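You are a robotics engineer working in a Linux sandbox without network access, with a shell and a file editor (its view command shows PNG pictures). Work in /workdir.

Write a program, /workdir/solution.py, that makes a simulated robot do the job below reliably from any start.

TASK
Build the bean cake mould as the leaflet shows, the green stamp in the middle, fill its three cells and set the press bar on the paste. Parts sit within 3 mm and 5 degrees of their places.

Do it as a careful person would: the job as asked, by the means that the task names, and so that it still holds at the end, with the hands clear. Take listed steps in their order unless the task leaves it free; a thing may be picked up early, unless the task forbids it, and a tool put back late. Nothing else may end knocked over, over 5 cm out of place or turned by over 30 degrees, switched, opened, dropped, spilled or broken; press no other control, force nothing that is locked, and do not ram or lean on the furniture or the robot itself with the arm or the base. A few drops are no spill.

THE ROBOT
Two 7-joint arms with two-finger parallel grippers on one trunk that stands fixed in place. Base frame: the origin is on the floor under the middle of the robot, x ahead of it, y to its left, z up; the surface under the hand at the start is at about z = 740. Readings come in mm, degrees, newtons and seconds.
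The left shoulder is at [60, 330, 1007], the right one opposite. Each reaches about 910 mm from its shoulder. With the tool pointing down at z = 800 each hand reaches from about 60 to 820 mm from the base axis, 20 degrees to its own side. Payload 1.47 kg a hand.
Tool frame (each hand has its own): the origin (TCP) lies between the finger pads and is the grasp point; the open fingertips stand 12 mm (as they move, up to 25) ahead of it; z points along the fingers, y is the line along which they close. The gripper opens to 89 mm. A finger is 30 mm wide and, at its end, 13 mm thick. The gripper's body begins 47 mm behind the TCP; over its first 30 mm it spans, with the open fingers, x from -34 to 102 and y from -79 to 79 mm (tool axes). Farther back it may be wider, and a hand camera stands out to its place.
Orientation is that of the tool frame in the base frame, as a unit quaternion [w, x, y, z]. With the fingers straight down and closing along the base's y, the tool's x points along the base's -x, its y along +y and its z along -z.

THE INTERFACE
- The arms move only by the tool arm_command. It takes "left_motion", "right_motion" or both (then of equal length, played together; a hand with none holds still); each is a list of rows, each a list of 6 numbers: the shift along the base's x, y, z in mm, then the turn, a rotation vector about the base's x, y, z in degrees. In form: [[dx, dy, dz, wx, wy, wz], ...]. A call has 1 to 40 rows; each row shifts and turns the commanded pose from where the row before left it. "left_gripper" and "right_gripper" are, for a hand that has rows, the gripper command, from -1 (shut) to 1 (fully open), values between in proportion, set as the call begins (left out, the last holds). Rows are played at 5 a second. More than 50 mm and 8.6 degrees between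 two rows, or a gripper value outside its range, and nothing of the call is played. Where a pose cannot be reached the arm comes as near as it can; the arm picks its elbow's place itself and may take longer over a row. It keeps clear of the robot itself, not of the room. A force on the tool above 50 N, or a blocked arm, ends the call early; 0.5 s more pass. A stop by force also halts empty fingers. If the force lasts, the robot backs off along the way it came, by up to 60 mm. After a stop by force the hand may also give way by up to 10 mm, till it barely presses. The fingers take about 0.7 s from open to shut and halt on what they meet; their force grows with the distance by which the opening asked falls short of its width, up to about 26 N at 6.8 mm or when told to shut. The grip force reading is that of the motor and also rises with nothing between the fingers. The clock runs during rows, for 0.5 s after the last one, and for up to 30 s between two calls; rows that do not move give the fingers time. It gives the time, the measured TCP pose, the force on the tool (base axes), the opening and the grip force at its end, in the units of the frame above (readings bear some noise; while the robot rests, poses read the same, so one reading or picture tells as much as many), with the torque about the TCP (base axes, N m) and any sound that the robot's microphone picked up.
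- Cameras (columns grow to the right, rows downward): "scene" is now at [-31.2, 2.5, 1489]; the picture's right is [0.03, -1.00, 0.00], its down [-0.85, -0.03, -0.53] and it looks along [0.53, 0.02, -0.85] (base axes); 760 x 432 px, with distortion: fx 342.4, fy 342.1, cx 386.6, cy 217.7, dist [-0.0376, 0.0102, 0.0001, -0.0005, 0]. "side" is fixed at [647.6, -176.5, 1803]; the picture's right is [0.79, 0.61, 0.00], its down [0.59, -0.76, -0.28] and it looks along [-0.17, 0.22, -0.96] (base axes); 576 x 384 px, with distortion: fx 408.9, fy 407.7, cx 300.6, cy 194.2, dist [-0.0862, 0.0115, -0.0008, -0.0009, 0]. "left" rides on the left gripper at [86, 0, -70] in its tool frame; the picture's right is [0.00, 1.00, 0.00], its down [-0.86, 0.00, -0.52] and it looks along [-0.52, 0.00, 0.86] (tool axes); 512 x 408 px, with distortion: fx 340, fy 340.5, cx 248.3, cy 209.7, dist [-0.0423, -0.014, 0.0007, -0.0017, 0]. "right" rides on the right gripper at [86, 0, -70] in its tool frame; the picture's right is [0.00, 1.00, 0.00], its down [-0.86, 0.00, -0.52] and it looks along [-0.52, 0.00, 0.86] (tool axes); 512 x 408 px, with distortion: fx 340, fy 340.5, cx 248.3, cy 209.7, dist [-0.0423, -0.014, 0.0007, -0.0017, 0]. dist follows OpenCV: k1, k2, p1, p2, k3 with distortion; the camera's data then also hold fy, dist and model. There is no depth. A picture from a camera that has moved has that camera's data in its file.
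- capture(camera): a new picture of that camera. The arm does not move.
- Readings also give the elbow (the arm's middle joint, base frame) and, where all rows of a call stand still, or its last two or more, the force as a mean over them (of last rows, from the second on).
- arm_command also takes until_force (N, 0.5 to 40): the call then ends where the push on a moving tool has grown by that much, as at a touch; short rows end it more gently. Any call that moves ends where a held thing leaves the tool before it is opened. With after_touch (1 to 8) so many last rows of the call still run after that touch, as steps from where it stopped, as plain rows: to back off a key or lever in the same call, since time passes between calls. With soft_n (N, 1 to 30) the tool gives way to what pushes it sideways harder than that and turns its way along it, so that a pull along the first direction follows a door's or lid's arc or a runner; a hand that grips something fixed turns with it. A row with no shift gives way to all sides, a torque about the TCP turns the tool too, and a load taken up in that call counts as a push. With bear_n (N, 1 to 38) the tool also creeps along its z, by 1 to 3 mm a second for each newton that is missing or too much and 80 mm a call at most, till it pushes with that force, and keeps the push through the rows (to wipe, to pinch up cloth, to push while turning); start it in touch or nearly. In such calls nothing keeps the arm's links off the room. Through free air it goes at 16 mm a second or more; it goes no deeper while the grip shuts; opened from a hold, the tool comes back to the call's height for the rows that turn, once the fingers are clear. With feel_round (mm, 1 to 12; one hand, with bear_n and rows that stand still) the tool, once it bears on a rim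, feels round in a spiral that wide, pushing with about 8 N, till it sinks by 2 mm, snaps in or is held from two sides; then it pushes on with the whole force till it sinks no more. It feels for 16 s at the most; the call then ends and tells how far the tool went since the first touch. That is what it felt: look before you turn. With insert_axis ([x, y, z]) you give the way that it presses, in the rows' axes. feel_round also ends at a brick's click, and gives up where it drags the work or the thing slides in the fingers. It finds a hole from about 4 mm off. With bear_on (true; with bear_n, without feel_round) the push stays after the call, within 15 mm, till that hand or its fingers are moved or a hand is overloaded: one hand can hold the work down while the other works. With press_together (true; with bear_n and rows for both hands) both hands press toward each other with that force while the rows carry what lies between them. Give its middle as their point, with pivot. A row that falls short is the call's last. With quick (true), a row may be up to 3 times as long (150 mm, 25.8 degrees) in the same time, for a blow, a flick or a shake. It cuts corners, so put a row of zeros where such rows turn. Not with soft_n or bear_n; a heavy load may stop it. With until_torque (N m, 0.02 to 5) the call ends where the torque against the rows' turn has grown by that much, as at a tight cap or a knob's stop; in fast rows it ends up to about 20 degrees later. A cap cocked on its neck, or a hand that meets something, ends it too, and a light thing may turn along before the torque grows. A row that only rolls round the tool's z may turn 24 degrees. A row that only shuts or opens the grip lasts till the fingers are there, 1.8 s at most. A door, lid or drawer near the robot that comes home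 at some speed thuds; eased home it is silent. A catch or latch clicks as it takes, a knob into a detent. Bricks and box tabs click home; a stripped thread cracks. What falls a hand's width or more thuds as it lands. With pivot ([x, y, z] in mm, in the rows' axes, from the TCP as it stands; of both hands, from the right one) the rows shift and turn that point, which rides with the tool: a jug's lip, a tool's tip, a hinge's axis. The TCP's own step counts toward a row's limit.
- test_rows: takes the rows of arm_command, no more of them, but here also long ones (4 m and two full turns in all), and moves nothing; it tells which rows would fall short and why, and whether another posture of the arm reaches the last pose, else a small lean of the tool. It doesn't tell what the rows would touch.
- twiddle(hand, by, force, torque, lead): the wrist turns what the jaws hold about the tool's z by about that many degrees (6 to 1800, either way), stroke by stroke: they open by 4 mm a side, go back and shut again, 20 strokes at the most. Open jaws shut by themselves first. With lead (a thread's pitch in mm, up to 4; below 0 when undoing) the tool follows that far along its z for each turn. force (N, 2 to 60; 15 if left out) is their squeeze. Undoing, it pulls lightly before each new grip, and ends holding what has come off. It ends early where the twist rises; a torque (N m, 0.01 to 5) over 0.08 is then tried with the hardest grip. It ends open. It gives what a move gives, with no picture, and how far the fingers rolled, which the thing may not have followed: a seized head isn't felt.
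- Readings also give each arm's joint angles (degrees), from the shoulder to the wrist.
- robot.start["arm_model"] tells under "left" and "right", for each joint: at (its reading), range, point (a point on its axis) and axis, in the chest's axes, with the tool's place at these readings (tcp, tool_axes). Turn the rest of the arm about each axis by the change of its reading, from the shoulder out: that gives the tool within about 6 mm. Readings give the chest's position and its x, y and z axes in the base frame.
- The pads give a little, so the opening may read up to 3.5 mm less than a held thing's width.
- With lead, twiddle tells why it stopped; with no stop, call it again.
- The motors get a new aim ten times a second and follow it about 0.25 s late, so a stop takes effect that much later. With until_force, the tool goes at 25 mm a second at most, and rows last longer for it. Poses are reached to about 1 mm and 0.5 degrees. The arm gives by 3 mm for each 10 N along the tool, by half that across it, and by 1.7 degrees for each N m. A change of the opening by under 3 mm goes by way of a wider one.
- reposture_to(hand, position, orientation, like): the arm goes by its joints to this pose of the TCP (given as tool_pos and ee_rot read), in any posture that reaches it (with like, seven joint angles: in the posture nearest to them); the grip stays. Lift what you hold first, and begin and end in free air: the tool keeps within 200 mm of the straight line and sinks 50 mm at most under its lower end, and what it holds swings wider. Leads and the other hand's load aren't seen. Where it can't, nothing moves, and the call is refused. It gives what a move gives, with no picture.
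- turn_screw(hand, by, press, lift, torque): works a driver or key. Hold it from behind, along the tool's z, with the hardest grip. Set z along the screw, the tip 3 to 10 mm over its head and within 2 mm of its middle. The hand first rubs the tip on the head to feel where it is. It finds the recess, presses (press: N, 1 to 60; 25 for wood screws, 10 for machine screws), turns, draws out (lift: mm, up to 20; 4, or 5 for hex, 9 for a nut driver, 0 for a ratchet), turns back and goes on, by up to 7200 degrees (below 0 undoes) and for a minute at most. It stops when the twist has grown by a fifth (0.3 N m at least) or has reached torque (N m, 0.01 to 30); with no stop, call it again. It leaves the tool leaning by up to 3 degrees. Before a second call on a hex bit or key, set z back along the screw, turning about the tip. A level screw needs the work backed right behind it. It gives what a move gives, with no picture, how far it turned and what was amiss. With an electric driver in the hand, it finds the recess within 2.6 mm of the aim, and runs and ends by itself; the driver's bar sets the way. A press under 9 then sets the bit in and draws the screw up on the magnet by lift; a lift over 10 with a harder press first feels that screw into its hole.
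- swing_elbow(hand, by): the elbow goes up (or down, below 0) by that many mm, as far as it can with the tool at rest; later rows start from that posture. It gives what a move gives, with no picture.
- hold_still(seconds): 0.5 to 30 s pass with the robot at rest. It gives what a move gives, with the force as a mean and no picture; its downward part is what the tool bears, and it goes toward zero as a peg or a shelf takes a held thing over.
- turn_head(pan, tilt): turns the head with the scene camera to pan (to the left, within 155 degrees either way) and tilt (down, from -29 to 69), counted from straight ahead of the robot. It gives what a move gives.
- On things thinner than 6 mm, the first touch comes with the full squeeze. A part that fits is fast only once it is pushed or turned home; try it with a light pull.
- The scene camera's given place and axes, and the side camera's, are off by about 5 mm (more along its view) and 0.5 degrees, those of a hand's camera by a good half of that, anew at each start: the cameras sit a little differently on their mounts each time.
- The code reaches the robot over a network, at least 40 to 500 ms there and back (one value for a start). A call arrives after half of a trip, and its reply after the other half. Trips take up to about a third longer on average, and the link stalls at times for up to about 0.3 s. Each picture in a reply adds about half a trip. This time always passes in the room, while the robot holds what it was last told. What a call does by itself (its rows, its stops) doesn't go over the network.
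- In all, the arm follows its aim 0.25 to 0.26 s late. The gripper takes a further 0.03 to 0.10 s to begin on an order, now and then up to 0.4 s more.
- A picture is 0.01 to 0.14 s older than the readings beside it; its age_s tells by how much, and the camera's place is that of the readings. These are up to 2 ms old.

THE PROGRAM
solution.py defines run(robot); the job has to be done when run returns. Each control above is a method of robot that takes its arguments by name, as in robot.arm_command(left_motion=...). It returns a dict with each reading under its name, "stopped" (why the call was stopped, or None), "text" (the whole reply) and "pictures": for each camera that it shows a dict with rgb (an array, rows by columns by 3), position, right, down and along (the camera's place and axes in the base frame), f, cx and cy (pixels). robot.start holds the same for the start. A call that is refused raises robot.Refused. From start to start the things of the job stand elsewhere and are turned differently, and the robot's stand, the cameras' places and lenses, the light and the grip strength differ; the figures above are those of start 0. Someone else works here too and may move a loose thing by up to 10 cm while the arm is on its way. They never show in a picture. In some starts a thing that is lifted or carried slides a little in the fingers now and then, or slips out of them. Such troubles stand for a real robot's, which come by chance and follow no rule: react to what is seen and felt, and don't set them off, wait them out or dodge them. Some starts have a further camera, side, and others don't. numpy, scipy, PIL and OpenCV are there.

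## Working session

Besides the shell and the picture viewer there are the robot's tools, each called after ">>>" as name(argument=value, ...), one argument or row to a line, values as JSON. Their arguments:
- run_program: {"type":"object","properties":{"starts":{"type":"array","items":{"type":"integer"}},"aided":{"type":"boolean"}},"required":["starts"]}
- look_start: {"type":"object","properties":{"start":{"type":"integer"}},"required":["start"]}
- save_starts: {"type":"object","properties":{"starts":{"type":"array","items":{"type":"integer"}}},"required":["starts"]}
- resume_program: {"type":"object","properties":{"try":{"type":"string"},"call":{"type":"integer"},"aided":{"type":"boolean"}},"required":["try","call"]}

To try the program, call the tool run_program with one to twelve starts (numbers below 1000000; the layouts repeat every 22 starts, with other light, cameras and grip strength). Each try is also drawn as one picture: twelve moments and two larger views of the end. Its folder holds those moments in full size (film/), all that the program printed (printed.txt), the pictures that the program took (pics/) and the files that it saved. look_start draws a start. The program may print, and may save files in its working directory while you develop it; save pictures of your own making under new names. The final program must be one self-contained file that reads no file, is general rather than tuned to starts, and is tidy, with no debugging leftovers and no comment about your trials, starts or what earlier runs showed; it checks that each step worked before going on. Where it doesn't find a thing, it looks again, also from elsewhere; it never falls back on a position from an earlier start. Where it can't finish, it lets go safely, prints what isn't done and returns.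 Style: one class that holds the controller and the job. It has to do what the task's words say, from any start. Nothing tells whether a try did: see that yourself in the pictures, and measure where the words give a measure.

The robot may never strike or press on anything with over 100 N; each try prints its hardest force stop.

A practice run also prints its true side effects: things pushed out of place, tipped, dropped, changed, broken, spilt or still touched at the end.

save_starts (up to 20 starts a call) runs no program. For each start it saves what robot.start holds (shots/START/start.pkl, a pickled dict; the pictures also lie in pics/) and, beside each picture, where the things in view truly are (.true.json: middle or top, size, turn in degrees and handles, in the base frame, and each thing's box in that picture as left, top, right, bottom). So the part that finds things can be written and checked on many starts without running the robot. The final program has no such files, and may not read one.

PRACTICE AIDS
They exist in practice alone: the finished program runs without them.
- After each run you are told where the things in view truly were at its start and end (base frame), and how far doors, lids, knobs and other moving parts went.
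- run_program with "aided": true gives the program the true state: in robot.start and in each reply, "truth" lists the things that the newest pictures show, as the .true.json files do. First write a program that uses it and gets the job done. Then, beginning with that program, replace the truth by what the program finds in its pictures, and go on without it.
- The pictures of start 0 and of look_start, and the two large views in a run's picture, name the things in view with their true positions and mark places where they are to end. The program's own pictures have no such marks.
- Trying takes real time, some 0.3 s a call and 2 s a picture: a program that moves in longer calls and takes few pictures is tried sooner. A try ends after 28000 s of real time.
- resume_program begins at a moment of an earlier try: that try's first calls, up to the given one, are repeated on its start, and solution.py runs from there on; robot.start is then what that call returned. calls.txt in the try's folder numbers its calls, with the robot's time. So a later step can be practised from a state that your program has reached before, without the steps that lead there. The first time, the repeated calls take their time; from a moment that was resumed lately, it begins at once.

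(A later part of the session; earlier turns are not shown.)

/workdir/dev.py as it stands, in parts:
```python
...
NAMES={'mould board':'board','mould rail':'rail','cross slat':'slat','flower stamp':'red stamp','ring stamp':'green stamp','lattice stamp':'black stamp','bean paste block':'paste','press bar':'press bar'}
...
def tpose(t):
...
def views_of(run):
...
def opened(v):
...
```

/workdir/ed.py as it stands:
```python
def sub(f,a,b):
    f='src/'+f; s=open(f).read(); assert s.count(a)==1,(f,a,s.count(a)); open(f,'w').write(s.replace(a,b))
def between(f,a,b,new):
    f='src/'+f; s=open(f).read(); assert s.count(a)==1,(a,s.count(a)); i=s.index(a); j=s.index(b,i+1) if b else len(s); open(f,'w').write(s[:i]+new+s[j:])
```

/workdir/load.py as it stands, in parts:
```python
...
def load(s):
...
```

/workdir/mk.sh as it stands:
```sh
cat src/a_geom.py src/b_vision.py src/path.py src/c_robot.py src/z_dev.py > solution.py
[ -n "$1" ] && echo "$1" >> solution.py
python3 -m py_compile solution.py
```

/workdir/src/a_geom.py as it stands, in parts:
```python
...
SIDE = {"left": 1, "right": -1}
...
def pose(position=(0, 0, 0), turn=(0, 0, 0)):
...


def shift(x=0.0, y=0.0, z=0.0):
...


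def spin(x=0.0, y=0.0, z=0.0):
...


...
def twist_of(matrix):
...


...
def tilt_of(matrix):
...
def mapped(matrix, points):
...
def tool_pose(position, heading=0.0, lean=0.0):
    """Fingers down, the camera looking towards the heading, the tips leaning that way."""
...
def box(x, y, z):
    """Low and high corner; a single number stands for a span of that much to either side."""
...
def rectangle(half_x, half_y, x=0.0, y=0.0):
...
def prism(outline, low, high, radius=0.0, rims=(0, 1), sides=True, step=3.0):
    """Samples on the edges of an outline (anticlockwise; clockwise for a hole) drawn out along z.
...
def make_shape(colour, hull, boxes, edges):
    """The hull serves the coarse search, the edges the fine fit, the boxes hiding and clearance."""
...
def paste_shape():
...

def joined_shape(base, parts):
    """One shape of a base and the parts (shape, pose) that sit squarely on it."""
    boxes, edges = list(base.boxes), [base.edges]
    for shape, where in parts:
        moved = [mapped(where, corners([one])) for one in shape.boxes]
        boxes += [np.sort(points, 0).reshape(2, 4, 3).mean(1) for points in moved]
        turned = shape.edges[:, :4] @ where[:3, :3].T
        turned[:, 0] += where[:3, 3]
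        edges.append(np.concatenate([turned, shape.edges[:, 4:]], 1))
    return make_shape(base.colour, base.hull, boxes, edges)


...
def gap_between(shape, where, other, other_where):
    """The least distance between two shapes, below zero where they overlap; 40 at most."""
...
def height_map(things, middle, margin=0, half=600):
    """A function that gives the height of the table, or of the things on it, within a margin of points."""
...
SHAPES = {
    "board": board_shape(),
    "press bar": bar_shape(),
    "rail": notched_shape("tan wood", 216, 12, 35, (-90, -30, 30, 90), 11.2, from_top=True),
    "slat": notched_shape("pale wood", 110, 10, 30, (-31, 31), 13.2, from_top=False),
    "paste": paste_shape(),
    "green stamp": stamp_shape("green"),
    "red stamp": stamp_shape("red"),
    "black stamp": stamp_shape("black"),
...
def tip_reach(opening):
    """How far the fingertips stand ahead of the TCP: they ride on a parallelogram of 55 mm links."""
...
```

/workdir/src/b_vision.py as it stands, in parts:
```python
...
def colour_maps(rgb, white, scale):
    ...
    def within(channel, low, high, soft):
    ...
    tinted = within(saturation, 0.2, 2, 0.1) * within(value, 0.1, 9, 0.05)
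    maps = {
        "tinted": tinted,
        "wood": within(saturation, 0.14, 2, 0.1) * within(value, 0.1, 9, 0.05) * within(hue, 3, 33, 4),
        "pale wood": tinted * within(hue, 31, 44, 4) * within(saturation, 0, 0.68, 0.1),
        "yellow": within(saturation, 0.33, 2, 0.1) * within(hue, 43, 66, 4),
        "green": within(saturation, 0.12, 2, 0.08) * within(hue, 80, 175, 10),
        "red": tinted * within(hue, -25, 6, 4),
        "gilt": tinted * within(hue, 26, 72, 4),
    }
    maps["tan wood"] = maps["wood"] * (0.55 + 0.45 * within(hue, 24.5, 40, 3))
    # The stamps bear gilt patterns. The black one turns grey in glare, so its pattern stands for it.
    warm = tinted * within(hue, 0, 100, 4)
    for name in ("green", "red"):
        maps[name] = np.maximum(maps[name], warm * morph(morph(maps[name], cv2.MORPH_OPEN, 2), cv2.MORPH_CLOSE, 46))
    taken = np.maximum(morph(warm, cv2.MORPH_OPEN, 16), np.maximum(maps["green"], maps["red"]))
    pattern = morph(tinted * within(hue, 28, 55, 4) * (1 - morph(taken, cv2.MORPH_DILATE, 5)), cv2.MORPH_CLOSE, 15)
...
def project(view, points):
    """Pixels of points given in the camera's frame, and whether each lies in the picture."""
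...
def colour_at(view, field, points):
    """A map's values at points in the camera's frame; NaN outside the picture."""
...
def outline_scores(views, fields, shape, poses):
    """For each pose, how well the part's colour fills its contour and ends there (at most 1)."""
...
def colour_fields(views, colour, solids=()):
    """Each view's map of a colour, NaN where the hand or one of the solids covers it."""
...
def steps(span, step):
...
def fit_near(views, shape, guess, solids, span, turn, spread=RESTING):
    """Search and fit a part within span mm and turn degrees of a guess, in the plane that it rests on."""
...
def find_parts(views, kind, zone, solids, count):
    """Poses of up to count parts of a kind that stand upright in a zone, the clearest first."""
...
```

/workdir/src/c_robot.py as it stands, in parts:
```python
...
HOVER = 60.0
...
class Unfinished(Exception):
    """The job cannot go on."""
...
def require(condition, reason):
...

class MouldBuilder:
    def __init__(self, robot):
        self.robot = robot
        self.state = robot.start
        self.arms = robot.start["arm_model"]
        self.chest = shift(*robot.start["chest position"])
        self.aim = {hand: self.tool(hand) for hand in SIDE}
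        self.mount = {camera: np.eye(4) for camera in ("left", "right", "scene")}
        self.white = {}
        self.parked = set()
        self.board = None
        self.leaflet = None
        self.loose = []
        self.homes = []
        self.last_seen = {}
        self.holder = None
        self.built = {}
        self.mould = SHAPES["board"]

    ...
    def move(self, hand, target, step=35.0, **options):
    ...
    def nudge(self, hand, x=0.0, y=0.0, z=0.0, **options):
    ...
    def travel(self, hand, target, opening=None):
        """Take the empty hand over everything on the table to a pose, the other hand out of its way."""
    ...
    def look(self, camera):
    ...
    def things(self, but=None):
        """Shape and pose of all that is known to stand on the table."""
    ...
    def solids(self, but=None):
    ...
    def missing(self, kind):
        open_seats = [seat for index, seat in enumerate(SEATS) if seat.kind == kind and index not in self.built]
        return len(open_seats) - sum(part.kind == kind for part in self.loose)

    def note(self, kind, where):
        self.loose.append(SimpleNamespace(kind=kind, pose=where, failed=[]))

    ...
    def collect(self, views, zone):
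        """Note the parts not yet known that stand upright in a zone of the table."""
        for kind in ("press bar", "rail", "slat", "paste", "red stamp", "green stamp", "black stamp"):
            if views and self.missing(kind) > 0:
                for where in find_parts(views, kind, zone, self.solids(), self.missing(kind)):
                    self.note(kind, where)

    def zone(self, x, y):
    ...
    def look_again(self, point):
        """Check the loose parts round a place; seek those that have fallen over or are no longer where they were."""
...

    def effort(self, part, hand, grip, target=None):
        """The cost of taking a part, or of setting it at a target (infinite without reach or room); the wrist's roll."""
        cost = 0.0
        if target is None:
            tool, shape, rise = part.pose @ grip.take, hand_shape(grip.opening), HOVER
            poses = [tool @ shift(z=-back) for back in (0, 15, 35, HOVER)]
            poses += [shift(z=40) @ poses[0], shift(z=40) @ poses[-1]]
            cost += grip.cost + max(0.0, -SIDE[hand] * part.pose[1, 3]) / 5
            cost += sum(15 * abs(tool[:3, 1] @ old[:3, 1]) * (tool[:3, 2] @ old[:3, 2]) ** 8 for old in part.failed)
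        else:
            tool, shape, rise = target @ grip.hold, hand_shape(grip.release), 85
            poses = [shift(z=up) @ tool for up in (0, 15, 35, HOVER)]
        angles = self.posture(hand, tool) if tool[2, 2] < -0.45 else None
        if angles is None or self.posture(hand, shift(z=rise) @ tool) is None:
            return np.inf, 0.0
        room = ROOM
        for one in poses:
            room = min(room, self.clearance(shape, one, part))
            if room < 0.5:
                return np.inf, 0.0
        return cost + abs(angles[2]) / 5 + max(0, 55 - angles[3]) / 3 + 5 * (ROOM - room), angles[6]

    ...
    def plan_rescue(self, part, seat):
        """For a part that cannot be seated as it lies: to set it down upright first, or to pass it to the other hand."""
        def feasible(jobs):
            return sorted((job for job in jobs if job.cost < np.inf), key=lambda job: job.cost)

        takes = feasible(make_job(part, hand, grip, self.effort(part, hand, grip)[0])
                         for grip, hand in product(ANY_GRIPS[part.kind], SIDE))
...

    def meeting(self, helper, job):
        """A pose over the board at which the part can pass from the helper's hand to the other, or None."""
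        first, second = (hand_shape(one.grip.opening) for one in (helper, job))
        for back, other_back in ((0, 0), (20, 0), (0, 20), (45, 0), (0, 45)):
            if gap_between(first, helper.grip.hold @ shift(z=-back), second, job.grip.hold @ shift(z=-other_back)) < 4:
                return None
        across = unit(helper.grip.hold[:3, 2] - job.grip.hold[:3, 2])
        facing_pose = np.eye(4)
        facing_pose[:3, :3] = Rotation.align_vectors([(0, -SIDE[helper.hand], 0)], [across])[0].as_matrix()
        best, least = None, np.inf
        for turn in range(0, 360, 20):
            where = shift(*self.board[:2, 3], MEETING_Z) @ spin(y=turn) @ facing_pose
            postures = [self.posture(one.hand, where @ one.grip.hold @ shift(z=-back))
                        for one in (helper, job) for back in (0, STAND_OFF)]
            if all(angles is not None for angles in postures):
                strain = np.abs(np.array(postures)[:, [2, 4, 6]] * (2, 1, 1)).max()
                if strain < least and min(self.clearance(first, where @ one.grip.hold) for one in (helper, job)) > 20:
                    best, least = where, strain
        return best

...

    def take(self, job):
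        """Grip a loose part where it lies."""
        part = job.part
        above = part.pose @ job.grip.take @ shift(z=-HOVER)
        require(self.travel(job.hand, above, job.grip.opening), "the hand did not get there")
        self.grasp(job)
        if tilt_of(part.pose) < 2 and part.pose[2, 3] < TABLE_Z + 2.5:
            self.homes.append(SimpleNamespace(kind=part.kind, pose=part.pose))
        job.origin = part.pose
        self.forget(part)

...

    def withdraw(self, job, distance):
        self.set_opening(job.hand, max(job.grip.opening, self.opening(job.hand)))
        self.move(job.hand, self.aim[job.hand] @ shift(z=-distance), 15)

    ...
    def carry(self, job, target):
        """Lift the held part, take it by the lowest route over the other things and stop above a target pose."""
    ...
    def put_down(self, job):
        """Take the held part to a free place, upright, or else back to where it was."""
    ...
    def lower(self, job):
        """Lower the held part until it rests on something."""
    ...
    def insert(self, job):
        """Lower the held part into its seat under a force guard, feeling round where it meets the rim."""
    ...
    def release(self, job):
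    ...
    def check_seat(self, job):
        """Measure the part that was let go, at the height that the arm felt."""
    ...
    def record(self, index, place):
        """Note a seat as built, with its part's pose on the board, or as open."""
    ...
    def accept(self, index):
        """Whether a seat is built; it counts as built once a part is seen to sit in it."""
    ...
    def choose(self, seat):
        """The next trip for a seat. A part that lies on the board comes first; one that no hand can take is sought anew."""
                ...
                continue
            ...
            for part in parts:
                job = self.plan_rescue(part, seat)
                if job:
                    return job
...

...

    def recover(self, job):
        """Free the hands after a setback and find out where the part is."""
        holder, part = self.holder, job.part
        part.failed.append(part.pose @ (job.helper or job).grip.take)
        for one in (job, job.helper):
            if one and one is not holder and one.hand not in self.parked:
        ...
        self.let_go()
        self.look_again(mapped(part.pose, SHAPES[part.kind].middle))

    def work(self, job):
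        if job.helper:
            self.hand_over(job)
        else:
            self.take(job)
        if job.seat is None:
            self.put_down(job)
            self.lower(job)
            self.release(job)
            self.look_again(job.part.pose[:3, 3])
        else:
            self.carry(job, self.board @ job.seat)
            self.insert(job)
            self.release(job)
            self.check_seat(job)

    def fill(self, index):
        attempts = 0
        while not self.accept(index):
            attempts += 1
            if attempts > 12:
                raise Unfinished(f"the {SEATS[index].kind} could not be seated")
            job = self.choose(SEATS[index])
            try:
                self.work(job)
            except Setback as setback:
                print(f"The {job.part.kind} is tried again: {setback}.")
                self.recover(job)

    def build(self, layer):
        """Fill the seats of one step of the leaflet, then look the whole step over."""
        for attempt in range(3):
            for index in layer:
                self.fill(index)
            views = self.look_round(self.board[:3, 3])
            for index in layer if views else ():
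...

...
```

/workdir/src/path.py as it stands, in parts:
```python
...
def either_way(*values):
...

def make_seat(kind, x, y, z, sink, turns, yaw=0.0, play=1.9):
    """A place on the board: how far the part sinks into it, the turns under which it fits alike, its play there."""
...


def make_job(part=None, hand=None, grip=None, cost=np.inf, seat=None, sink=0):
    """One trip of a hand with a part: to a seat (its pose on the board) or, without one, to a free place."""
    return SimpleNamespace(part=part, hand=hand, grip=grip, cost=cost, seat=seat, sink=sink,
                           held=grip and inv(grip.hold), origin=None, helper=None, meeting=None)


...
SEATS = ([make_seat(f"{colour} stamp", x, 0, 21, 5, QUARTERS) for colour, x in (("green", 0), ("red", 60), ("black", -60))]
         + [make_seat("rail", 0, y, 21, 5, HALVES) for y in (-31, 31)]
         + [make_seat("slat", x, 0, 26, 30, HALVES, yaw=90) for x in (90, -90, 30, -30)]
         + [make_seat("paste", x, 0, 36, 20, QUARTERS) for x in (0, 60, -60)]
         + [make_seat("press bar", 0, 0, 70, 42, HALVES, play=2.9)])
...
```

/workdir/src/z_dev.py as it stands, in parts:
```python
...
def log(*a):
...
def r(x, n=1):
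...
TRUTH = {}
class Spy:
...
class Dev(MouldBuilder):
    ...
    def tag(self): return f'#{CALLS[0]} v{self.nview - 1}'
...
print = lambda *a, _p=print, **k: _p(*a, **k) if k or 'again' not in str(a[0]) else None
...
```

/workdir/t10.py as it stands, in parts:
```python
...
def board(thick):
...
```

View /workdir/pics/m.png

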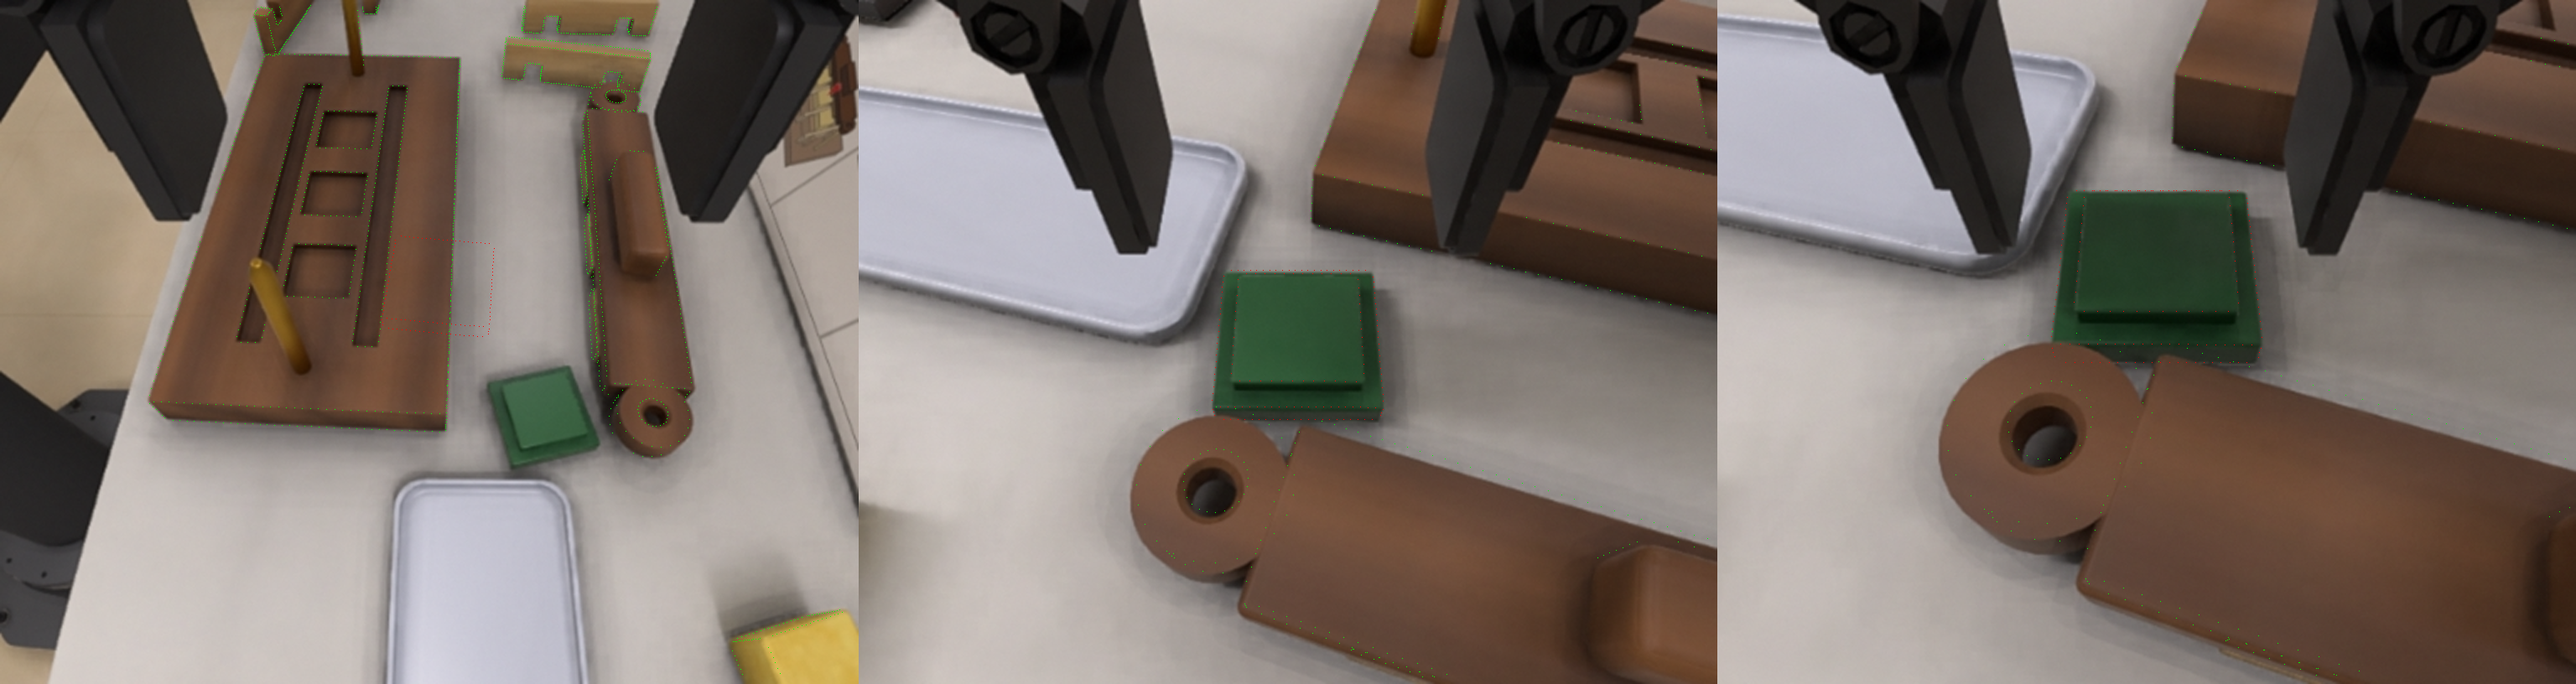

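```bash
cd /workdir && cat o1.txt; python3 - <<'E'
from dev import *
V=views_of('021_start52')
print([t for t in V[25].truth if 'tray' in t['name'] or 'ring' in t['name']])
V=views_of('020_start52')
print([ (i,t['centre']) for i,v in enumerate(V) for t in (v.truth or []) if 'board' in t['name']])
E
cat > x2.py <<'E'

def run(robot):
    b = Dev(Spy(robot)); b.rng = np.random.default_rng(0); b.dropped = set()
    b.parked = {'left'}
    hand = 'right'
    def where():
        v = b.look(hand)
        print([ (t['centre'], t['yaw'], t['tilt']) for t in TRUTH['last'] if 'ring' in t['name']], b.tool(hand)[:3, 3], b.state['right_wrist_force'])
    top = np.array([641, -115, 755.0])
    tool = tool_pose(top, 14) @ shift(z=-tip_reach(16))
    b.travel(hand, shift(z=50) @ tool, 16)
    where()
    b.move(hand, shift(z=-5) @ tool, 10, until_force=2)
    where()
    start = b.aim[hand]
    b.move(hand, shift(-8, 40, 0) @ start, 4, bear_n=3)
    print(b.state['text'][:300])
    where()
    b.aim[hand] = b.tool(hand)
    b.nudge(hand, z=50)
    where()
E
cat src/a_geom.py src/b_vision.py src/path.py src/c_robot.py src/z_dev.py x2.py > solution.py
```

```text
[{'name': 'ring stamp', 'centre': [641.0, -115.0, 748.0], 'size': [47.0, 47.0, 16.0], 'yaw': -166.0, 'tilt': 180, 'foot_top_z': [740.0, 755.0]}, {'name': 'paste tray', 'centre': [609.0, -270.0, 744.0], 'size': [240.0, 85.0, 9.0], 'yaw': -90.0, 'tilt': 0, 'foot_top_z': [740.0, 749.0]}]
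[(0, [521.0, 24.0, 796.0]), (1, [521.0, 24.0, 796.0]), (2, [521.0, 24.0, 796.0]), (3, [521.0, 24.0, 796.0]), (4, [539.0, 63.0, 796.0]), (5, [548.0, 83.0, 796.0]), (6, [548.0, 83.0, 796.0])]
```

>>> resume_program(
  try="021_start52",
  call=97,
  aided=true,
)

```text
start 52: the program ran to its end; ended at 220 s after 9 calls; force stops 0; side effects: none; picture: runs/022_start52/film.png
truly, at the start (base frame, mm): mould board middle [521.0, 24.0, 796.0], turned -92.0 degrees; mould rail middle [468.0, 313.0, 757.0], turned -103.0 degrees; mould rail middle [529.0, 378.0, 757.0], turned -94.0 degrees; cross slat middle [829.0, 399.0, 755.0], turned 171.0 degrees; cross slat middle [650.0, 383.0, 755.0], turned -104.0 degrees; cross slat middle [691.0, 174.0, 755.0], turned 172.0 degrees; cross slat middle [712.0, 246.0, 755.0], turned 179.0 degrees; flower stamp middle [483.0, -296.0, 748.0], turned -175.0 degrees; ring stamp middle [489.0, -192.0, 748.0], turned -14.0 degrees; lattice stamp middle [491.0, -376.0, 748.0], turned 176.0 degrees; bean paste block middle [705.0, -386.0, 757.0], turned 40.0 degrees; bean paste block middle [827.0, -259.0, 757.0], turned 25.0 degrees; bean paste block middle [742.0, -237.0, 757.0], turned -167.0 degrees; press bar middle [702.0, -1.0, 765.0], turned -95.0 degrees; paste tray middle [609.0, -270.0, 744.0], turned -90.0 degrees
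truly, at the end (base frame, mm): 
[([640.0, -113.0, 748.0], 126.0, 180)] [ 641.6 -114.8  829.7] [-0.5, 0.5, 0.7]
[([641.0, -113.0, 748.0], 126.0, 180)] [ 641.  -115.2  780.7] [-0.5, 0.1, 0.5]
time_s: 218.3
left_tool_pos: [299.9, 520.0, 1040.0]
left_ee_rot: [-0.001, -0.705, 0.709, -0.002]
left_wrist_force: [0.4, 0.0, 0.4]
left_moment: [0.0, -0.01, 0.02]
left_opening: 88.6
left_grip_force: 0.0
left_joint angles: [-33.9, -34.2, -3.5, 135.6, -1.8, 78.6, -126.7]
left_elbow: [-44.0, 263.6, 127
[([635.0, -74.0, 748.0], 126.0, 180)] [634.4 -75.1 780.7] [-0.5, -0.9, 3.9]
[] [633.  -75.  828.9] [-0.2, -0.9, -0.4]
```

```bash
cd /workdir && cat o1.txt; python3 - <<'E'
from ed import *
sub('path.py','''def make_seat(''','''def press_grips(shape, where):
    """Ways to press on the top of a part with the lowest edge of the shut fingers."""
    heights = height_map([(shape, where)], where[:3, 3])
    for along, heading, lean in product(either_way(0.7), range(0, 360, 45), either_way(20, 40, 56)):
        point = mapped(where, shape.middle + (along * shape.hull[1, 0], 0, 0))
        point[2] = heights(point)
        tool = inv(where) @ tool_pose(point, heading, lean) @ shift(-15 * np.sign(lean), 0, -tip_reach(0))
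        yield SimpleNamespace(hold=tool, take=tool, opening=0, release=0, cost=abs(lean) / 2 + 20 * abs(along))


def make_seat(''')
sub('path.py','''origin=None, helper=None, meeting=None)''','''origin=None, helper=None, meeting=None, drag=None)''')
sub('c_robot.py','''        self.last_seen = {}
''','''        self.last_seen = {}
        self.failed = []
''')
sub('c_robot.py','''SimpleNamespace(kind=kind, pose=where, failed=[])''','''SimpleNamespace(kind=kind, pose=where)''')
sub('c_robot.py','''for old in part.failed)''','''for old in self.failures(part))''')
sub('c_robot.py','''    def effort(self''','''    def failures(self, part):
        """The tool's poses in the trips that have failed from where a part lies."""
        return [tool for place, tool in self.failed if norm(place - middle_of(part)) < 15]

    def effort(self''')
sub('c_robot.py','''class MouldBuilder:''','''def middle_of(part):
    return mapped(part.pose, SHAPES[part.kind].middle)


def feasible(jobs):
    return sorted((job for job in jobs if job.cost < np.inf), key=lambda job: job.cost)


class MouldBuilder:''')
sub('c_robot.py','''        def feasible(jobs):
            return sorted((job for job in jobs if job.cost < np.inf), key=lambda job: job.cost)

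''','')
sub('c_robot.py','''    def meeting(self''','''    def plan_drag(self, part):
        """For a part that is hard to grip as it lies: to draw it to more open ground beside the board."""
        def drawback(move):
            end = middle_of(part) + move
            gaps = [min(gap_between(shape, shift(*share * move) @ part.pose, *thing) for thing in self.things(part))
                    for share in np.linspace(0, 1, 9)]
            tried = sum(norm(place - end) < 30 for place, _ in self.failed)
            return norm(end - handy) / 5 - min(gaps[-1], 30) + 20 * tried if min(gaps) > -2 else np.inf

        shape, hand = SHAPES[part.kind], "left" if part.pose[1, 3] > 0 else "right"
        handy = self.board[:3, 3] + (80, 250 * SIDE[hand], 0)
        moves = [length * spin(z=turn)[:3, 0] for length, turn in product((40, 80), range(0, 360, 20))]
        rated = sorted(zip(map(drawback, moves), moves), key=lambda one: one[0])
        presses = feasible(make_job(part, hand, grip, self.effort(part, hand, grip)[0])
                           for grip in press_grips(shape, part.pose))
        for move, job in product([move for cost, move in rated[:8] if cost < np.inf], presses):
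            if all(self.effort(part, hand, job.grip, shift(*share * move) @ part.pose)[0] < np.inf for share in (1, 0.5)):
                job.drag = move
                return job
        return None

    def meeting(self''')
sub('c_robot.py','''    def withdraw(self''','''    def drag(self, job):
        """Press lightly on a part with the shut fingers and draw it along."""
        hand, part = job.hand, job.part
        touch = part.pose @ job.grip.take
        require(self.travel(hand, touch @ shift(z=-HOVER), 0), "the hand did not get there")
        require(self.move(hand, shift(z=10) @ touch, until_force=4), "the hand met something")
        require(not self.nudge(hand, z=-30, step=3, until_force=2), "it is no longer there")
        self.nudge(hand, *job.drag, step=5, bear_n=3, insert_axis=[0, 0, -1])
        self.aim[hand] = self.tool(hand)
        self.failed.append((middle_of(part), touch))
        part.pose = shift(*(self.aim[hand] - touch)[:2, 3]) @ part.pose
        self.nudge(hand, z=HOVER, step=15)

    def withdraw(self''')
sub('c_robot.py','''                job = self.plan_rescue(part, seat)
''','''                job = self.plan_rescue(part, seat) or self.plan_drag(part)
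''')
sub('c_robot.py','''    def recover(self, job):
        """Free the hands after a setback and find out where the part is."""
        holder, part = self.holder, job.part
        part.failed.append(part.pose @ (job.helper or job).grip.take)
''','''    def recover(self, job):
        """Free the hands after a setback and find out where the part is."""
        holder = self.holder
''')
sub('c_robot.py','''        self.look_again(mapped(part.pose, SHAPES[part.kind].middle))
''','''        self.look_again(middle_of(job.part))
''')
between('c_robot.py','''    def work(self, job):''','''    def build(self''','''    def work(self, job):
        if job.seat is not None:
            (self.hand_over if job.helper else self.take)(job)
            self.carry(job, self.board @ job.seat)
            self.insert(job)
            self.release(job)
            return self.check_seat(job)
        if job.drag is not None:
            self.drag(job)
        else:
            self.take(job)
            self.put_down(job)
            self.lower(job)
            self.release(job)
        self.look_again(middle_of(job.part))

    def fill(self, index):
        """Work on a seat until it is built. A part that has twice defeated the hand is shifted first."""
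        attempts = 0
        while not self.accept(index):
            attempts += 1
            if attempts > 14:
                raise Unfinished(f"the {SEATS[index].kind} could not be seated")
            job = self.choose(SEATS[index])
            if len(self.failures(job.part)) % 3 == 2:
                job = self.plan_drag(job.part) or job
            trip = middle_of(job.part), job.part.pose @ (job.helper or job).grip.take
            try:
                self.work(job)
            except Setback as setback:
                print(f"The {job.part.kind} is tried again: {setback}.")
                self.failed.append(trip)
                self.recover(job)

''')
sub('z_dev.py','''    def take(self, job):''','''    def drag(self, job):
        self.job = job; t = job.part.pose @ job.grip.take
        log(f'DRAG {job.part.kind} {self.tag()} at', r(middle_of(job.part), 0), 'by', r(job.drag[:2], 0), 'lean', r(180 - tilt_of(t), 0))
        super().drag(job)
    def take(self, job):''')
E
sh mk.sh; grep -h -B3 -A6 "RESCUE none" runs/020_start4[78]/log.txt | cut -c1-200 | head -40
```

```text
BAD 19 start32:72 rail true [650. -29.  38.] y-95.0 t0 got [650. -29.  58.] y85 t179 sup 0.00 col 0.59
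BAD 23 start32:132 slat true [786.  94.   5.] y5.0 t90 got [372. 112.  20.] y-66 t99 sup 0.00 col 0.57
BAD 37 start34:195 slat true [543. 109.  15.] y-176.0 t0 got [516. 170.  15.] y-71 t0 sup 1.00 col 0.89
BAD 61 start27:38 black stamp true [ 544. -347.   14.] y175.0 t174 got [ 310. -204.   33.] y-44 t91 sup 0.00 col 0.55
72 of 76 mean time 62.0
  meas #397 v116 off 0.1 0.5 32.5 0.0 -0.1 0.0 | held -1.3 0.3 0.6 -0.2 -0.0 0.2 sup 1.00x2 | board 0.1 -0.1 -0.1 0.0 0.93 | land -0.7 -0.1 0.8 -0.0 F -0 0 -0
  meas #400 v117 off 0.6 0.3 0.5 0.0 -0.2 -0.1 | held -1.2 0.3 0.3 -0.2 -0.1 0.2 sup 1.00x2 | board 0.2 0.5 -0.6 0.1 0.75 | land -0.9 0.4 -2.6 0.0 F -1 -1 4
  SEATED #403 v118 -0.6 -0.3 sup 1.00
 RESCUE none 1s
 SEARCH #403 v118 slat []
 SEARCH #413 v120 slat ['903 277 745 81 46 46']
 RESCUE none 0s
 SEARCH #421 v122 slat []
 SEARCH #433 v125 slat ['903 278 745 -52 91 -91']
 RESCUE none 1s
 SEARCH #452 v131 slat []
 SEARCH #472 v137 slat []
 SEARCH #481 v140 slat []
 SEARCH #492 v143 slat []
 SEARCH #512 v149 slat []
 SEARCH #525 v152 slat ['902 278 746 81 46 46']
 RESCUE none 1s
 SEARCH #551 v158 slat []
 SEARCH #573 v164 slat []
 SEARCH #586 v167 slat ['903 278 745 -52 91 -92']
 RESCUE none 1s
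 SEARCH #600 v170 slat []
UNFINISHED
--
  #320 arm_command: left hand out of reach, approached as far as the arm can: row 2 (row 2: the arm is stretched; short by 12.0 mm and 0.0 degrees)
  refind False 0.0 0.0 0.0 0.0 sup 0.00
  FOUND #332 v105 857 318 5 yaw 69 tilt 91 true 858 317 5 yaw 69 tilt 90
 RESCUE none 2s
 SEARCH #332 v105 slat []
 SEARCH #344 v108 slat ['843 323 745 78 54 53']
 RESCUE none 1s
 SEARCH #356 v111 slat ['843 323 746 79 54 53']
 RESCUE none 1s
 SEARCH #368 v114 slat ['843 323 745 -58 85 -84']
 RESCUE none 2s
 SEARCH #387 v120 slat []
 SEARCH #398 v123 slat []
 SEARCH #409 v126 slat []
 SEARCH #427 v132 slat []
 SEARCH #438 v135 slat []
```

```bash
cd /workdir && export OMP_NUM_THREADS=1 && cat > t29.py <<'E'
from dev import *
exec(open('src/c_robot.py').read(),globals())
start=pickle.load(open('shots/0/start.pkl','rb'))
def builder(v):
    b=MouldBuilder(SimpleNamespace(start=start)); b.board=v.board; b.leaflet=v.leaflet
    for i,w in v.built.items(): b.record(i,w)
    for k,p in v.loose: b.note(k,p)
    return b
for run,i,kind,p in (('020_start47',121,'slat',pose((903,277,745),(81,46,46))),('020_start48',109,'slat',pose((843,323,745),(78,54,53))),('021_start52',26,'green stamp',None)):
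    v=views_of(run)[i]; b=builder(v)
    if p is not None:
        b.loose=[q for q in b.loose if norm((q.pose-p)[:3,3])>20]; b.note(kind,p)
    part=[q for q in b.loose if q.kind==kind][-1]
    seat=[s for s in SEATS if s.kind==kind][-1]
    for n in range(3):
        t0=time.time(); job=b.plan_drag(part)
        if job is None: print(run,'none'); break
        t=part.pose@job.grip.take
        print(run,middle_of(part),'drag',job.drag,'tool',t[:3,3],t[:3,2],'cost',round(job.cost),round(time.time()-t0,1))
        b.failed.append((middle_of(part),t)); part.pose=shift(*job.drag)@part.pose
        t0=time.time(); j=b.plan_rescue(part,seat); print('  rescue',j is not None,round(time.time()-t0))
        if j: break
E
python3 t29.py
```

```text
020_start47 [915.87 269.29 745.05] drag [-80.   0.   0.] tool [911.77 269.29 778.31] [ 0.64  0.   -0.77] cost 26 1.1
  rescue True 17
020_start48 [856.99 317.6  744.91] drag [-75.18  27.36   0.  ] tool [852.89 317.6  778.44] [ 0.64 -0.   -0.77] cost 20 3.3
  rescue True 19
021_start52 [ 640.93 -116.16  745.48] drag [-13.89 -78.78   0.  ] tool [ 640.93 -116.16  779.38] [-0. -0. -1.] cost 0 11.9
  rescue True 18
```

```bash
cd /workdir && export OMP_NUM_THREADS=1 && cat ts.py mksurv.py; ls runs | sed 's/_.*//' | uniq -c | tail -15 | tr '\n' ' '; ls -la surv.pkl
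```

```text
from dev import *
from multiprocessing import Pool
exec(open('src/c_robot.py').read())
S=pickle.load(open('surv.pkl','rb'))
def one(c):
    t0=time.time(); b=MouldBuilder.__new__(MouldBuilder); b.board=c['board']; b.leaflet=c['leaflet']; b.loose=[]; b.built={}; b.mould=SHAPES['board']
    vs=[opened(v) for v in c['views']]
    b.collect(vs,b.zone((-200,380),560))
    o=[]
    for p in b.loose:
        d=min((twist_of(inv(tpose(t))@p.pose) for t in c['truth'] if NAMES.get(t['name'])==p.kind),key=lambda e:norm(e[:2]),default=np.full(6,99.)); per=90 if p.kind[-5:] in('stamp','paste') else 180
        ya=(d[5]+per/2)%per-per/2
        if norm(d[:2])>3 or abs(ya)>2: o.append(f'{p.kind}({d[0]:.1f},{d[1]:.1f},{d[2]:.1f},{ya:.1f})')
    return c['run'],o,[k for k in GRIPS if b.missing(k)],time.time()-t0
with Pool(2) as P: R=P.map(one,[c for c in S if len(sys.argv)<2 or c['run'][-2:] in sys.argv[1:]],1)
for r in R:
    if r[1] or r[2]: print(*r[:3])
print(len(R),'mean time',np.mean([r[3] for r in R]))
from dev import *
import os
S=[]
for d in sorted(glob.glob('runs/01[45789]_*')):
    V=views_of(os.path.basename(d)); n=next(i for i,v in enumerate(V) if v.caller not in('find_board','look_from'))
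    if n!=15 or not V[0].truth: continue
    T={}
    for v in V[:15]:
        for t in v.truth or []: T[t['name'],tuple(np.round(np.array(t['centre'])/15))]=t
    S.append(dict(run=os.path.basename(d),views=[V[i] for i in (5,6,7,12,13,14)],board=V[15].board,leaflet=V[15].leaflet,truth=list(T.values())))
pickle.dump(S,open('surv.pkl','wb')); print(len(S))
     10 008       1 009       1 010       1 011       1 012       1 013       6 014       6 015       1 016       6 017       6 018       6 019       6 020       6 021       1 022 -rw-r--r-- 1 agent agent 45915504 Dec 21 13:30 surv.pkl
```

```bash
cd /workdir && export OMP_NUM_THREADS=1 && sed -i "s#runs/01\[45789\]_\*')#runs/01[45789]_*')+glob.glob('runs/02[01]_*')#" mksurv.py && python3 mksurv.py && cat > t30.py <<'E'
from dev import *
S=pickle.load(open('surv.pkl','rb'))
ims=[]
for c in S:
    t=[t for t in c['truth'] if 'tray' in t['name']][0]; w=tpose(t)
    o=[]
    for v in c['views'][4:6]:
        v=opened(v)
        bal=cv2.GaussianBlur(v.rgb,(0,0),0.7)/v.white.astype(np.float32)
        hsv=cv2.cvtColor(bal,cv2.COLOR_RGB2HSV)
        P=mapped(inv(v.pose)@w,np.array(list(product(steps(105,5),steps(30,5),[4]))))
        Q=mapped(inv(v.pose)@w,np.array(list(product(steps(120,5),[-60,-52,52,60],[0]))))
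        o+= [np.nanmedian(colour_at(v,hsv[...,k],P)) for k in range(3)]+[np.nanmedian(colour_at(v,bal[...,2]/np.maximum(bal[...,0],.01),X)) for X in (P,Q)]
    print(c['run'][4:],t['size'],(inv(c['board'])@w)[:2,3].round(),np.array(o))
    if len(ims)<8:
        v=c['views'][4]; px=project(v,mapped(inv(v.pose)@w,[0,0,0]))[0].astype(int)
        im=np.pad(v.rgb,((150,150),(150,150),(0,0)))[px[1]+50:px[1]+250,px[0]:px[0]+300,::-1]; ims.append(im)
cv2.imwrite('pics/m.png',np.vstack([np.hstack(ims[:4]),np.hstack(ims[4:])]).astype(np.uint8))
E
python3 t30.py | cut -c1-140 | awk 'NR%2==1'
```

```text
39
start22 [240.0, 85.0, 9.0] [-297.  -67.] [226.     0.11   1.16   1.11   1.   220.05   0.12   1.15   1.13   1.03]
start24 [240.0, 85.0, 9.0] [-299.  -43.] [226.88   0.14   1.25   1.16   1.07 220.84   0.08   1.22   1.09   1.  ]
start27 [240.0, 85.0, 9.0] [-295. -107.] [225.41   0.15   1.23   1.17   1.04 221.31   0.1    1.27   1.11   1.  ]
start26 [240.0, 85.0, 9.0] [-295.  -87.] [222.68   0.14   1.23   1.16   1.05 222.52   0.11   1.23   1.11   1.02]
start28 [240.0, 85.0, 9.0] [-333.   10.] [219.62   0.1    1.19   1.11   1.01 220.11   0.1    1.22   1.1    1.01]
start30 [240.0, 85.0, 9.0] [-290.  -99.] [224.28   0.11   1.2    1.13   1.   220.67   0.11   1.33   1.12   1.02]
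start32 [240.0, 85.0, 9.0] [-293.  -43.] [218.84   0.12   1.2    1.13   1.02 221.21   0.13   1.21   1.15   1.04]
start34 [240.0, 85.0, 9.0] [-331.  -35.] [218.79   0.13   1.22   1.14   1.03 220.78   0.14   1.23   1.15   1.04]
start36 [240.0, 85.0, 9.0] [-290.  -45.] [225.13   0.14   1.18   1.16   1.03 219.73   0.13   1.23   1.14   1.02]
start38 [240.0, 85.0, 9.0] [-326.  -51.] [224.54   0.12   1.18   1.14   1.01 220.04   0.1    1.3    1.12   1.01]
start40 [240.0, 85.0, 9.0] [-303. -100.] [225.01   0.1    1.15   1.11   0.99 222.24   0.11   1.33   1.12   1.01]
start42 [240.0, 85.0, 9.0] [-303.  -92.] [220.21   0.13   1.18   1.14   1.02 219.08   0.13   1.22   1.14   1.04]
start44 [240.0, 85.0, 9.0] [-297.  -68.] [225.31   0.11   1.15   1.11   1.01 218.61   0.12   1.21   1.11   1.03]
start46 [240.0, 85.0, 9.0] [-298.  -44.] [220.83   0.18   1.28   1.21   1.09 223.27   0.11   1.21   1.12   1.01]
start47 [240.0, 85.0, 9.0] [-302. -102.] [224.9    0.11   1.09   1.09   1.   221.29   0.12   1.17   1.11   1.03]
start49 [240.0, 85.0, 9.0] [-295. -109.] [225.37   0.15   1.24   1.18   1.05 218.89   0.1    1.29   1.11   1.01]
start51 [240.0, 85.0, 9.0] [-301.  -12.] [221.85   0.11   1.17   1.12   1.01 220.85   0.12   1.16   1.12   1.02]
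start52 [240.0, 85.0, 9.0] [-290.  -98.] [227.     0.11   1.19   1.12   1.   222.85   0.11   1.31   1.13   1.02]
start54 [240.0, 85.0, 9.0] [-293.  -43.] [224.66   0.1    1.22   1.11   1.   220.82   0.13   1.27   1.13   1.03]
start56 [240.0, 85.0, 9.0] [-330.  -35.] [218.91   0.12   1.21   1.13   1.02 218.72   0.13   1.22   1.14   1.05]
```

View /workdir/pics/m.png

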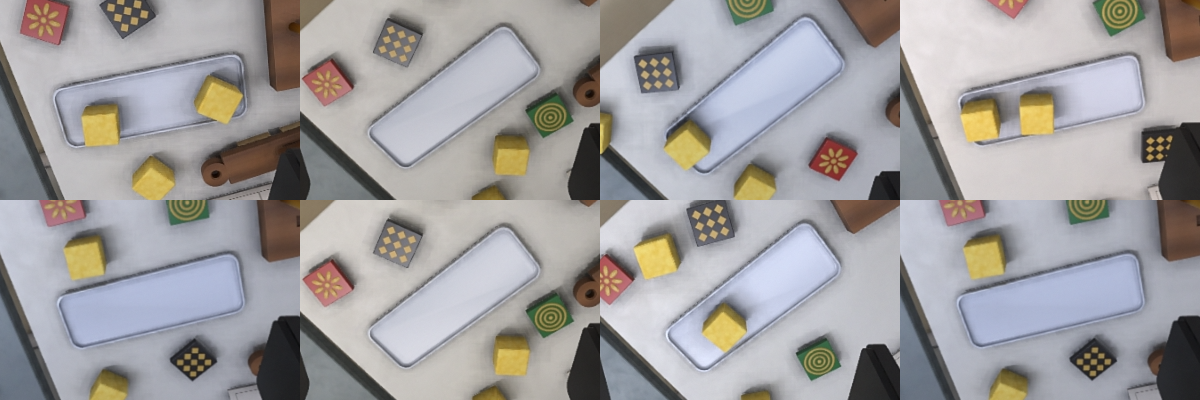

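```bash
cd /workdir && export OMP_NUM_THREADS=1 && python3 - <<'E'
from ed import *
sub('a_geom.py','''def joined_shape(''','''def tray_shape():
    """Only the rim counts: it can stop a finger."""
    rims = [box(120, (s * 37, s * 42.5), (0, 9)) for s in (-1, 1)] + [box((s * 114, s * 120), 42.5, (0, 9)) for s in (-1, 1)]
    edges = prism(rectangle(120, 42.5), 0, 8, rims=(1,), sides=False)
    return make_shape("pale blue", box(120, 42.5, (0, 9)), rims, [edges[(np.abs(edges[:, 0, :2]) < (108, 30)).any(1)]])


def joined_shape(''')
sub('a_geom.py','''    "paste": paste_shape(),
''','''    "paste": paste_shape(),
    "tray": tray_shape(),
''')
sub('b_vision.py','''        "gilt": tinted''','''        "pale blue": within(saturation, 0.07, 0.3, 0.04) * within(hue, 200, 250, 10) * within(value, 1.03, 9, 0.1),
        "gilt": tinted''')
sub('c_robot.py','''        return len(open_seats) - sum(''','''        return len(open_seats) + (kind == "tray") - sum(''')
sub('c_robot.py','''"green stamp", "black stamp"):
            if views''','''"green stamp", "black stamp", "tray"):
            if views''')
E
cat > t31.py <<'E'
from dev import *
from multiprocessing import Pool
exec(open('src/c_robot.py').read())
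S=pickle.load(open('surv.pkl','rb'))
def one(c):
    t0=time.time(); b=MouldBuilder.__new__(MouldBuilder); b.board=c['board']; b.leaflet=c['leaflet']; b.loose=[]; b.built={}; b.mould=SHAPES['board']
    vs=[opened(v) for v in c['views']]
    for t in c['truth']:
        if NAMES.get(t['name'],'board')!='board': b.note(NAMES[t['name']],tpose(t))
    t=tpose([t for t in c['truth'] if 'tray' in t['name']][0]); sh=SHAPES['tray']
    t0=time.time(); f=find_parts(vs,'tray',b.zone((-200,380),560),b.solids(),1); dt=time.time()-t0
    w,s=fit_near(vs,sh,t,b.solids(),4,6)
    return c['run'][-2:],[(twist_of(inv(t)@x)[[0,1,5]]+90)%180-90 for x in f],round(s,2),outline_scores(vs,colour_fields(vs,sh.colour,b.solids()),sh,w[None]),round(dt)
with Pool(2) as P:
    for r in P.map(one,S,1): print(*r)
E
python3 t31.py
```

```text
22 [] 1.0 [0.24] 1
23 [array([ 0.38,  0.1 , -0.07])] 1.0 [0.4] 4
24 [array([ 0.3 ,  0.15, -0.38])] 0.97 [0.4] 7
25 [] 0.99 [0.34] 1
27 [] 0.93 [0.23] 7
23 [] 1.0 [0.33] 5
26 [] 0.99 [0.34] 5
27 [] 0.91 [0.28] 8
28 [] 1.0 [0.23] 1
29 [] 0.93 [0.27] 9
30 [] 0.99 [0.34] 8
31 [] 1.0 [0.34] 1
32 [] 0.99 [0.42] 4
33 [] 0.96 [0.15] 4
34 [array([2.74, 1.28, 0.64])] 1.0 [0.47] 4
35 [] 0.99 [0.26] 9
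36 [] 1.0 [0.23] 9
37 [array([5.34, 0.52, 0.1 ])] 0.99 [0.26] 7
38 [] 0.98 [0.22] 4
39 [] 0.99 [0.17] 1
40 [] 0.99 [0.2] 4
41 [] 0.96 [0.29] 4
42 [] 1.0 [0.29] 2
43 [] 1.0 [0.34] 1
44 [] 0.81 [0.25] 1
45 [] 0.99 [0.36] 1
46 [] 0.97 [0.36] 14
47 [] 0.97 [0.25] 1
47 [] 0.95 [0.26] 1
48 [] 0.97 [0.07] 1
49 [array([6.58, 0.51, 0.03])] 0.95 [0.42] 7
50 [] 1.0 [0.26] 1
51 [] 0.94 [0.18] 6
48 [] 0.97 [0.09] 1
52 [] 0.98 [0.31] 4
53 [] 1.0 [0.25] 1
54 [] 0.99 [0.3] 4
55 [] 0.99 [0.35] 1
56 [] 1.0 [0.25] 3
```

```bash
cd /workdir && export OMP_NUM_THREADS=1 && python3 - <<'E'
from ed import *
sub('a_geom.py','''make_shape("pale blue", box(120, 42.5, (0, 9))''','''make_shape("pale blue", box(112, 34, (3, 6))''')
E
python3 t31.py | tr '\n' ';' | sed 's/array//g'
```

```text
22 [([0.33, 0.65, 0.48])] 1.0 [0.45] 6;23 [([ 0.36,  0.1 , -0.07])] 1.0 [0.56] 4;24 [([ 0.3 ,  0.15, -0.38])] 0.97 [0.42] 7;25 [] 0.99 [0.44] 1;27 [([1.1 , 0.18, 0.35])] 0.93 [0.53] 12;23 [([ 0.77,  0.11, -0.01])] 1.0 [0.59] 4;26 [([ 0.53,  0.02, -0.01])] 0.99 [0.57] 6;27 [([ 1.24,  1.45, -0.6 ])] 0.91 [0.54] 14;28 [] 1.0 [0.49] 1;29 [([ 0.47,  0.58, -0.2 ])] 0.93 [0.53] 8;30 [([ 0.47,  0.4 , -0.35])] 0.99 [0.53] 11;31 [] 1.0 [0.63] 2;32 [([ 2.15, -0.05, -0.24])] 0.82 [0.44] 8;33 [([-3.2 ,  0.33,  0.12])] 0.96 [0.5] 9;34 [([-3.86, -2.93,  0.34])] 1.0 [0.58] 6;35 [([0.24, 1.13, 0.87])] 0.99 [0.49] 13;36 [([0.38, 0.64, 0.32])] 1.0 [0.53] 13;37 [([0.42, 0.52, 0.1 ])] 0.99 [0.43] 5;38 [([0.25, 0.15, 0.16])] 0.98 [0.57] 3;39 [([ 0.89, -0.51, -0.47])] 0.99 [0.54] 3;40 [([ 0.28, -0.09,  0.09])] 0.99 [0.64] 5;41 [([ 0.36, -0.84, -0.09])] 0.96 [0.58] 3;42 [([-0.13,  0.15, -0.03])] 1.0 [0.53] 8;43 [] 1.0 [0.55] 2;44 [] 0.81 [0.35] 3;45 [] 0.99 [0.4] 1;46 [([ 1.24,  0.02, -0.58])] 0.97 [0.51] 14;47 [] 0.97 [0.52] 1;47 []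 0.92 [0.47] 1;48 [] 0.97 [0.05] 1;49 [([0.05, 0.49, 0.01])] 0.96 [0.55] 7;50 [] 1.0 [0.54] 1;51 [([ 0.67,  0.07, -0.16])] 0.96 [0.58] 4;48 [] 0.97 [0.05] 1;52 [([ 0.78, -0.12, -0.03])] 0.98 [0.53] 11;53 [] 1.0 [0.58] 4;54 [([-0.48, -7.35, -0.39])] 0.99 [0.46] 9;55 [] 0.99 [0.4] 1;56 [([0.94, 0.75, 0.55])] 1.0 [0.55] 5;
```

```bash
cd /workdir && export OMP_NUM_THREADS=1 && cat > t32.py <<'E'
from dev import *
S=pickle.load(open('surv.pkl','rb'))
rows=[]
for n in sys.argv[1:]:
    c=[c for c in S if c['run'][-2:]==n][0]
    t=[t for t in c['truth'] if 'tray' in t['name']][0]; w=tpose(t); ims=[]
    for v in c['views']:
        v=opened(v)
        px,ins=project(v,mapped(inv(v.pose)@w,[0,0,0])); px=px.astype(int)
        if not ins: continue
        for im in (v.rgb[:,:,::-1],np.repeat(v.maps['pale blue'][...,None]*255,3,2)):
            ims.append(np.pad(im,((150,150),(150,150),(0,0)))[px[1]+70:px[1]+230,px[0]+30:px[0]+270])
    ims+=[ims[0]*0]*8
    rows.append(np.hstack(ims[:6]))
cv2.imwrite('pics/m.png',np.vstack(rows).astype(np.uint8))
E
python3 t32.py 48 25 28 43 47 53
```

```text
(no output)
```

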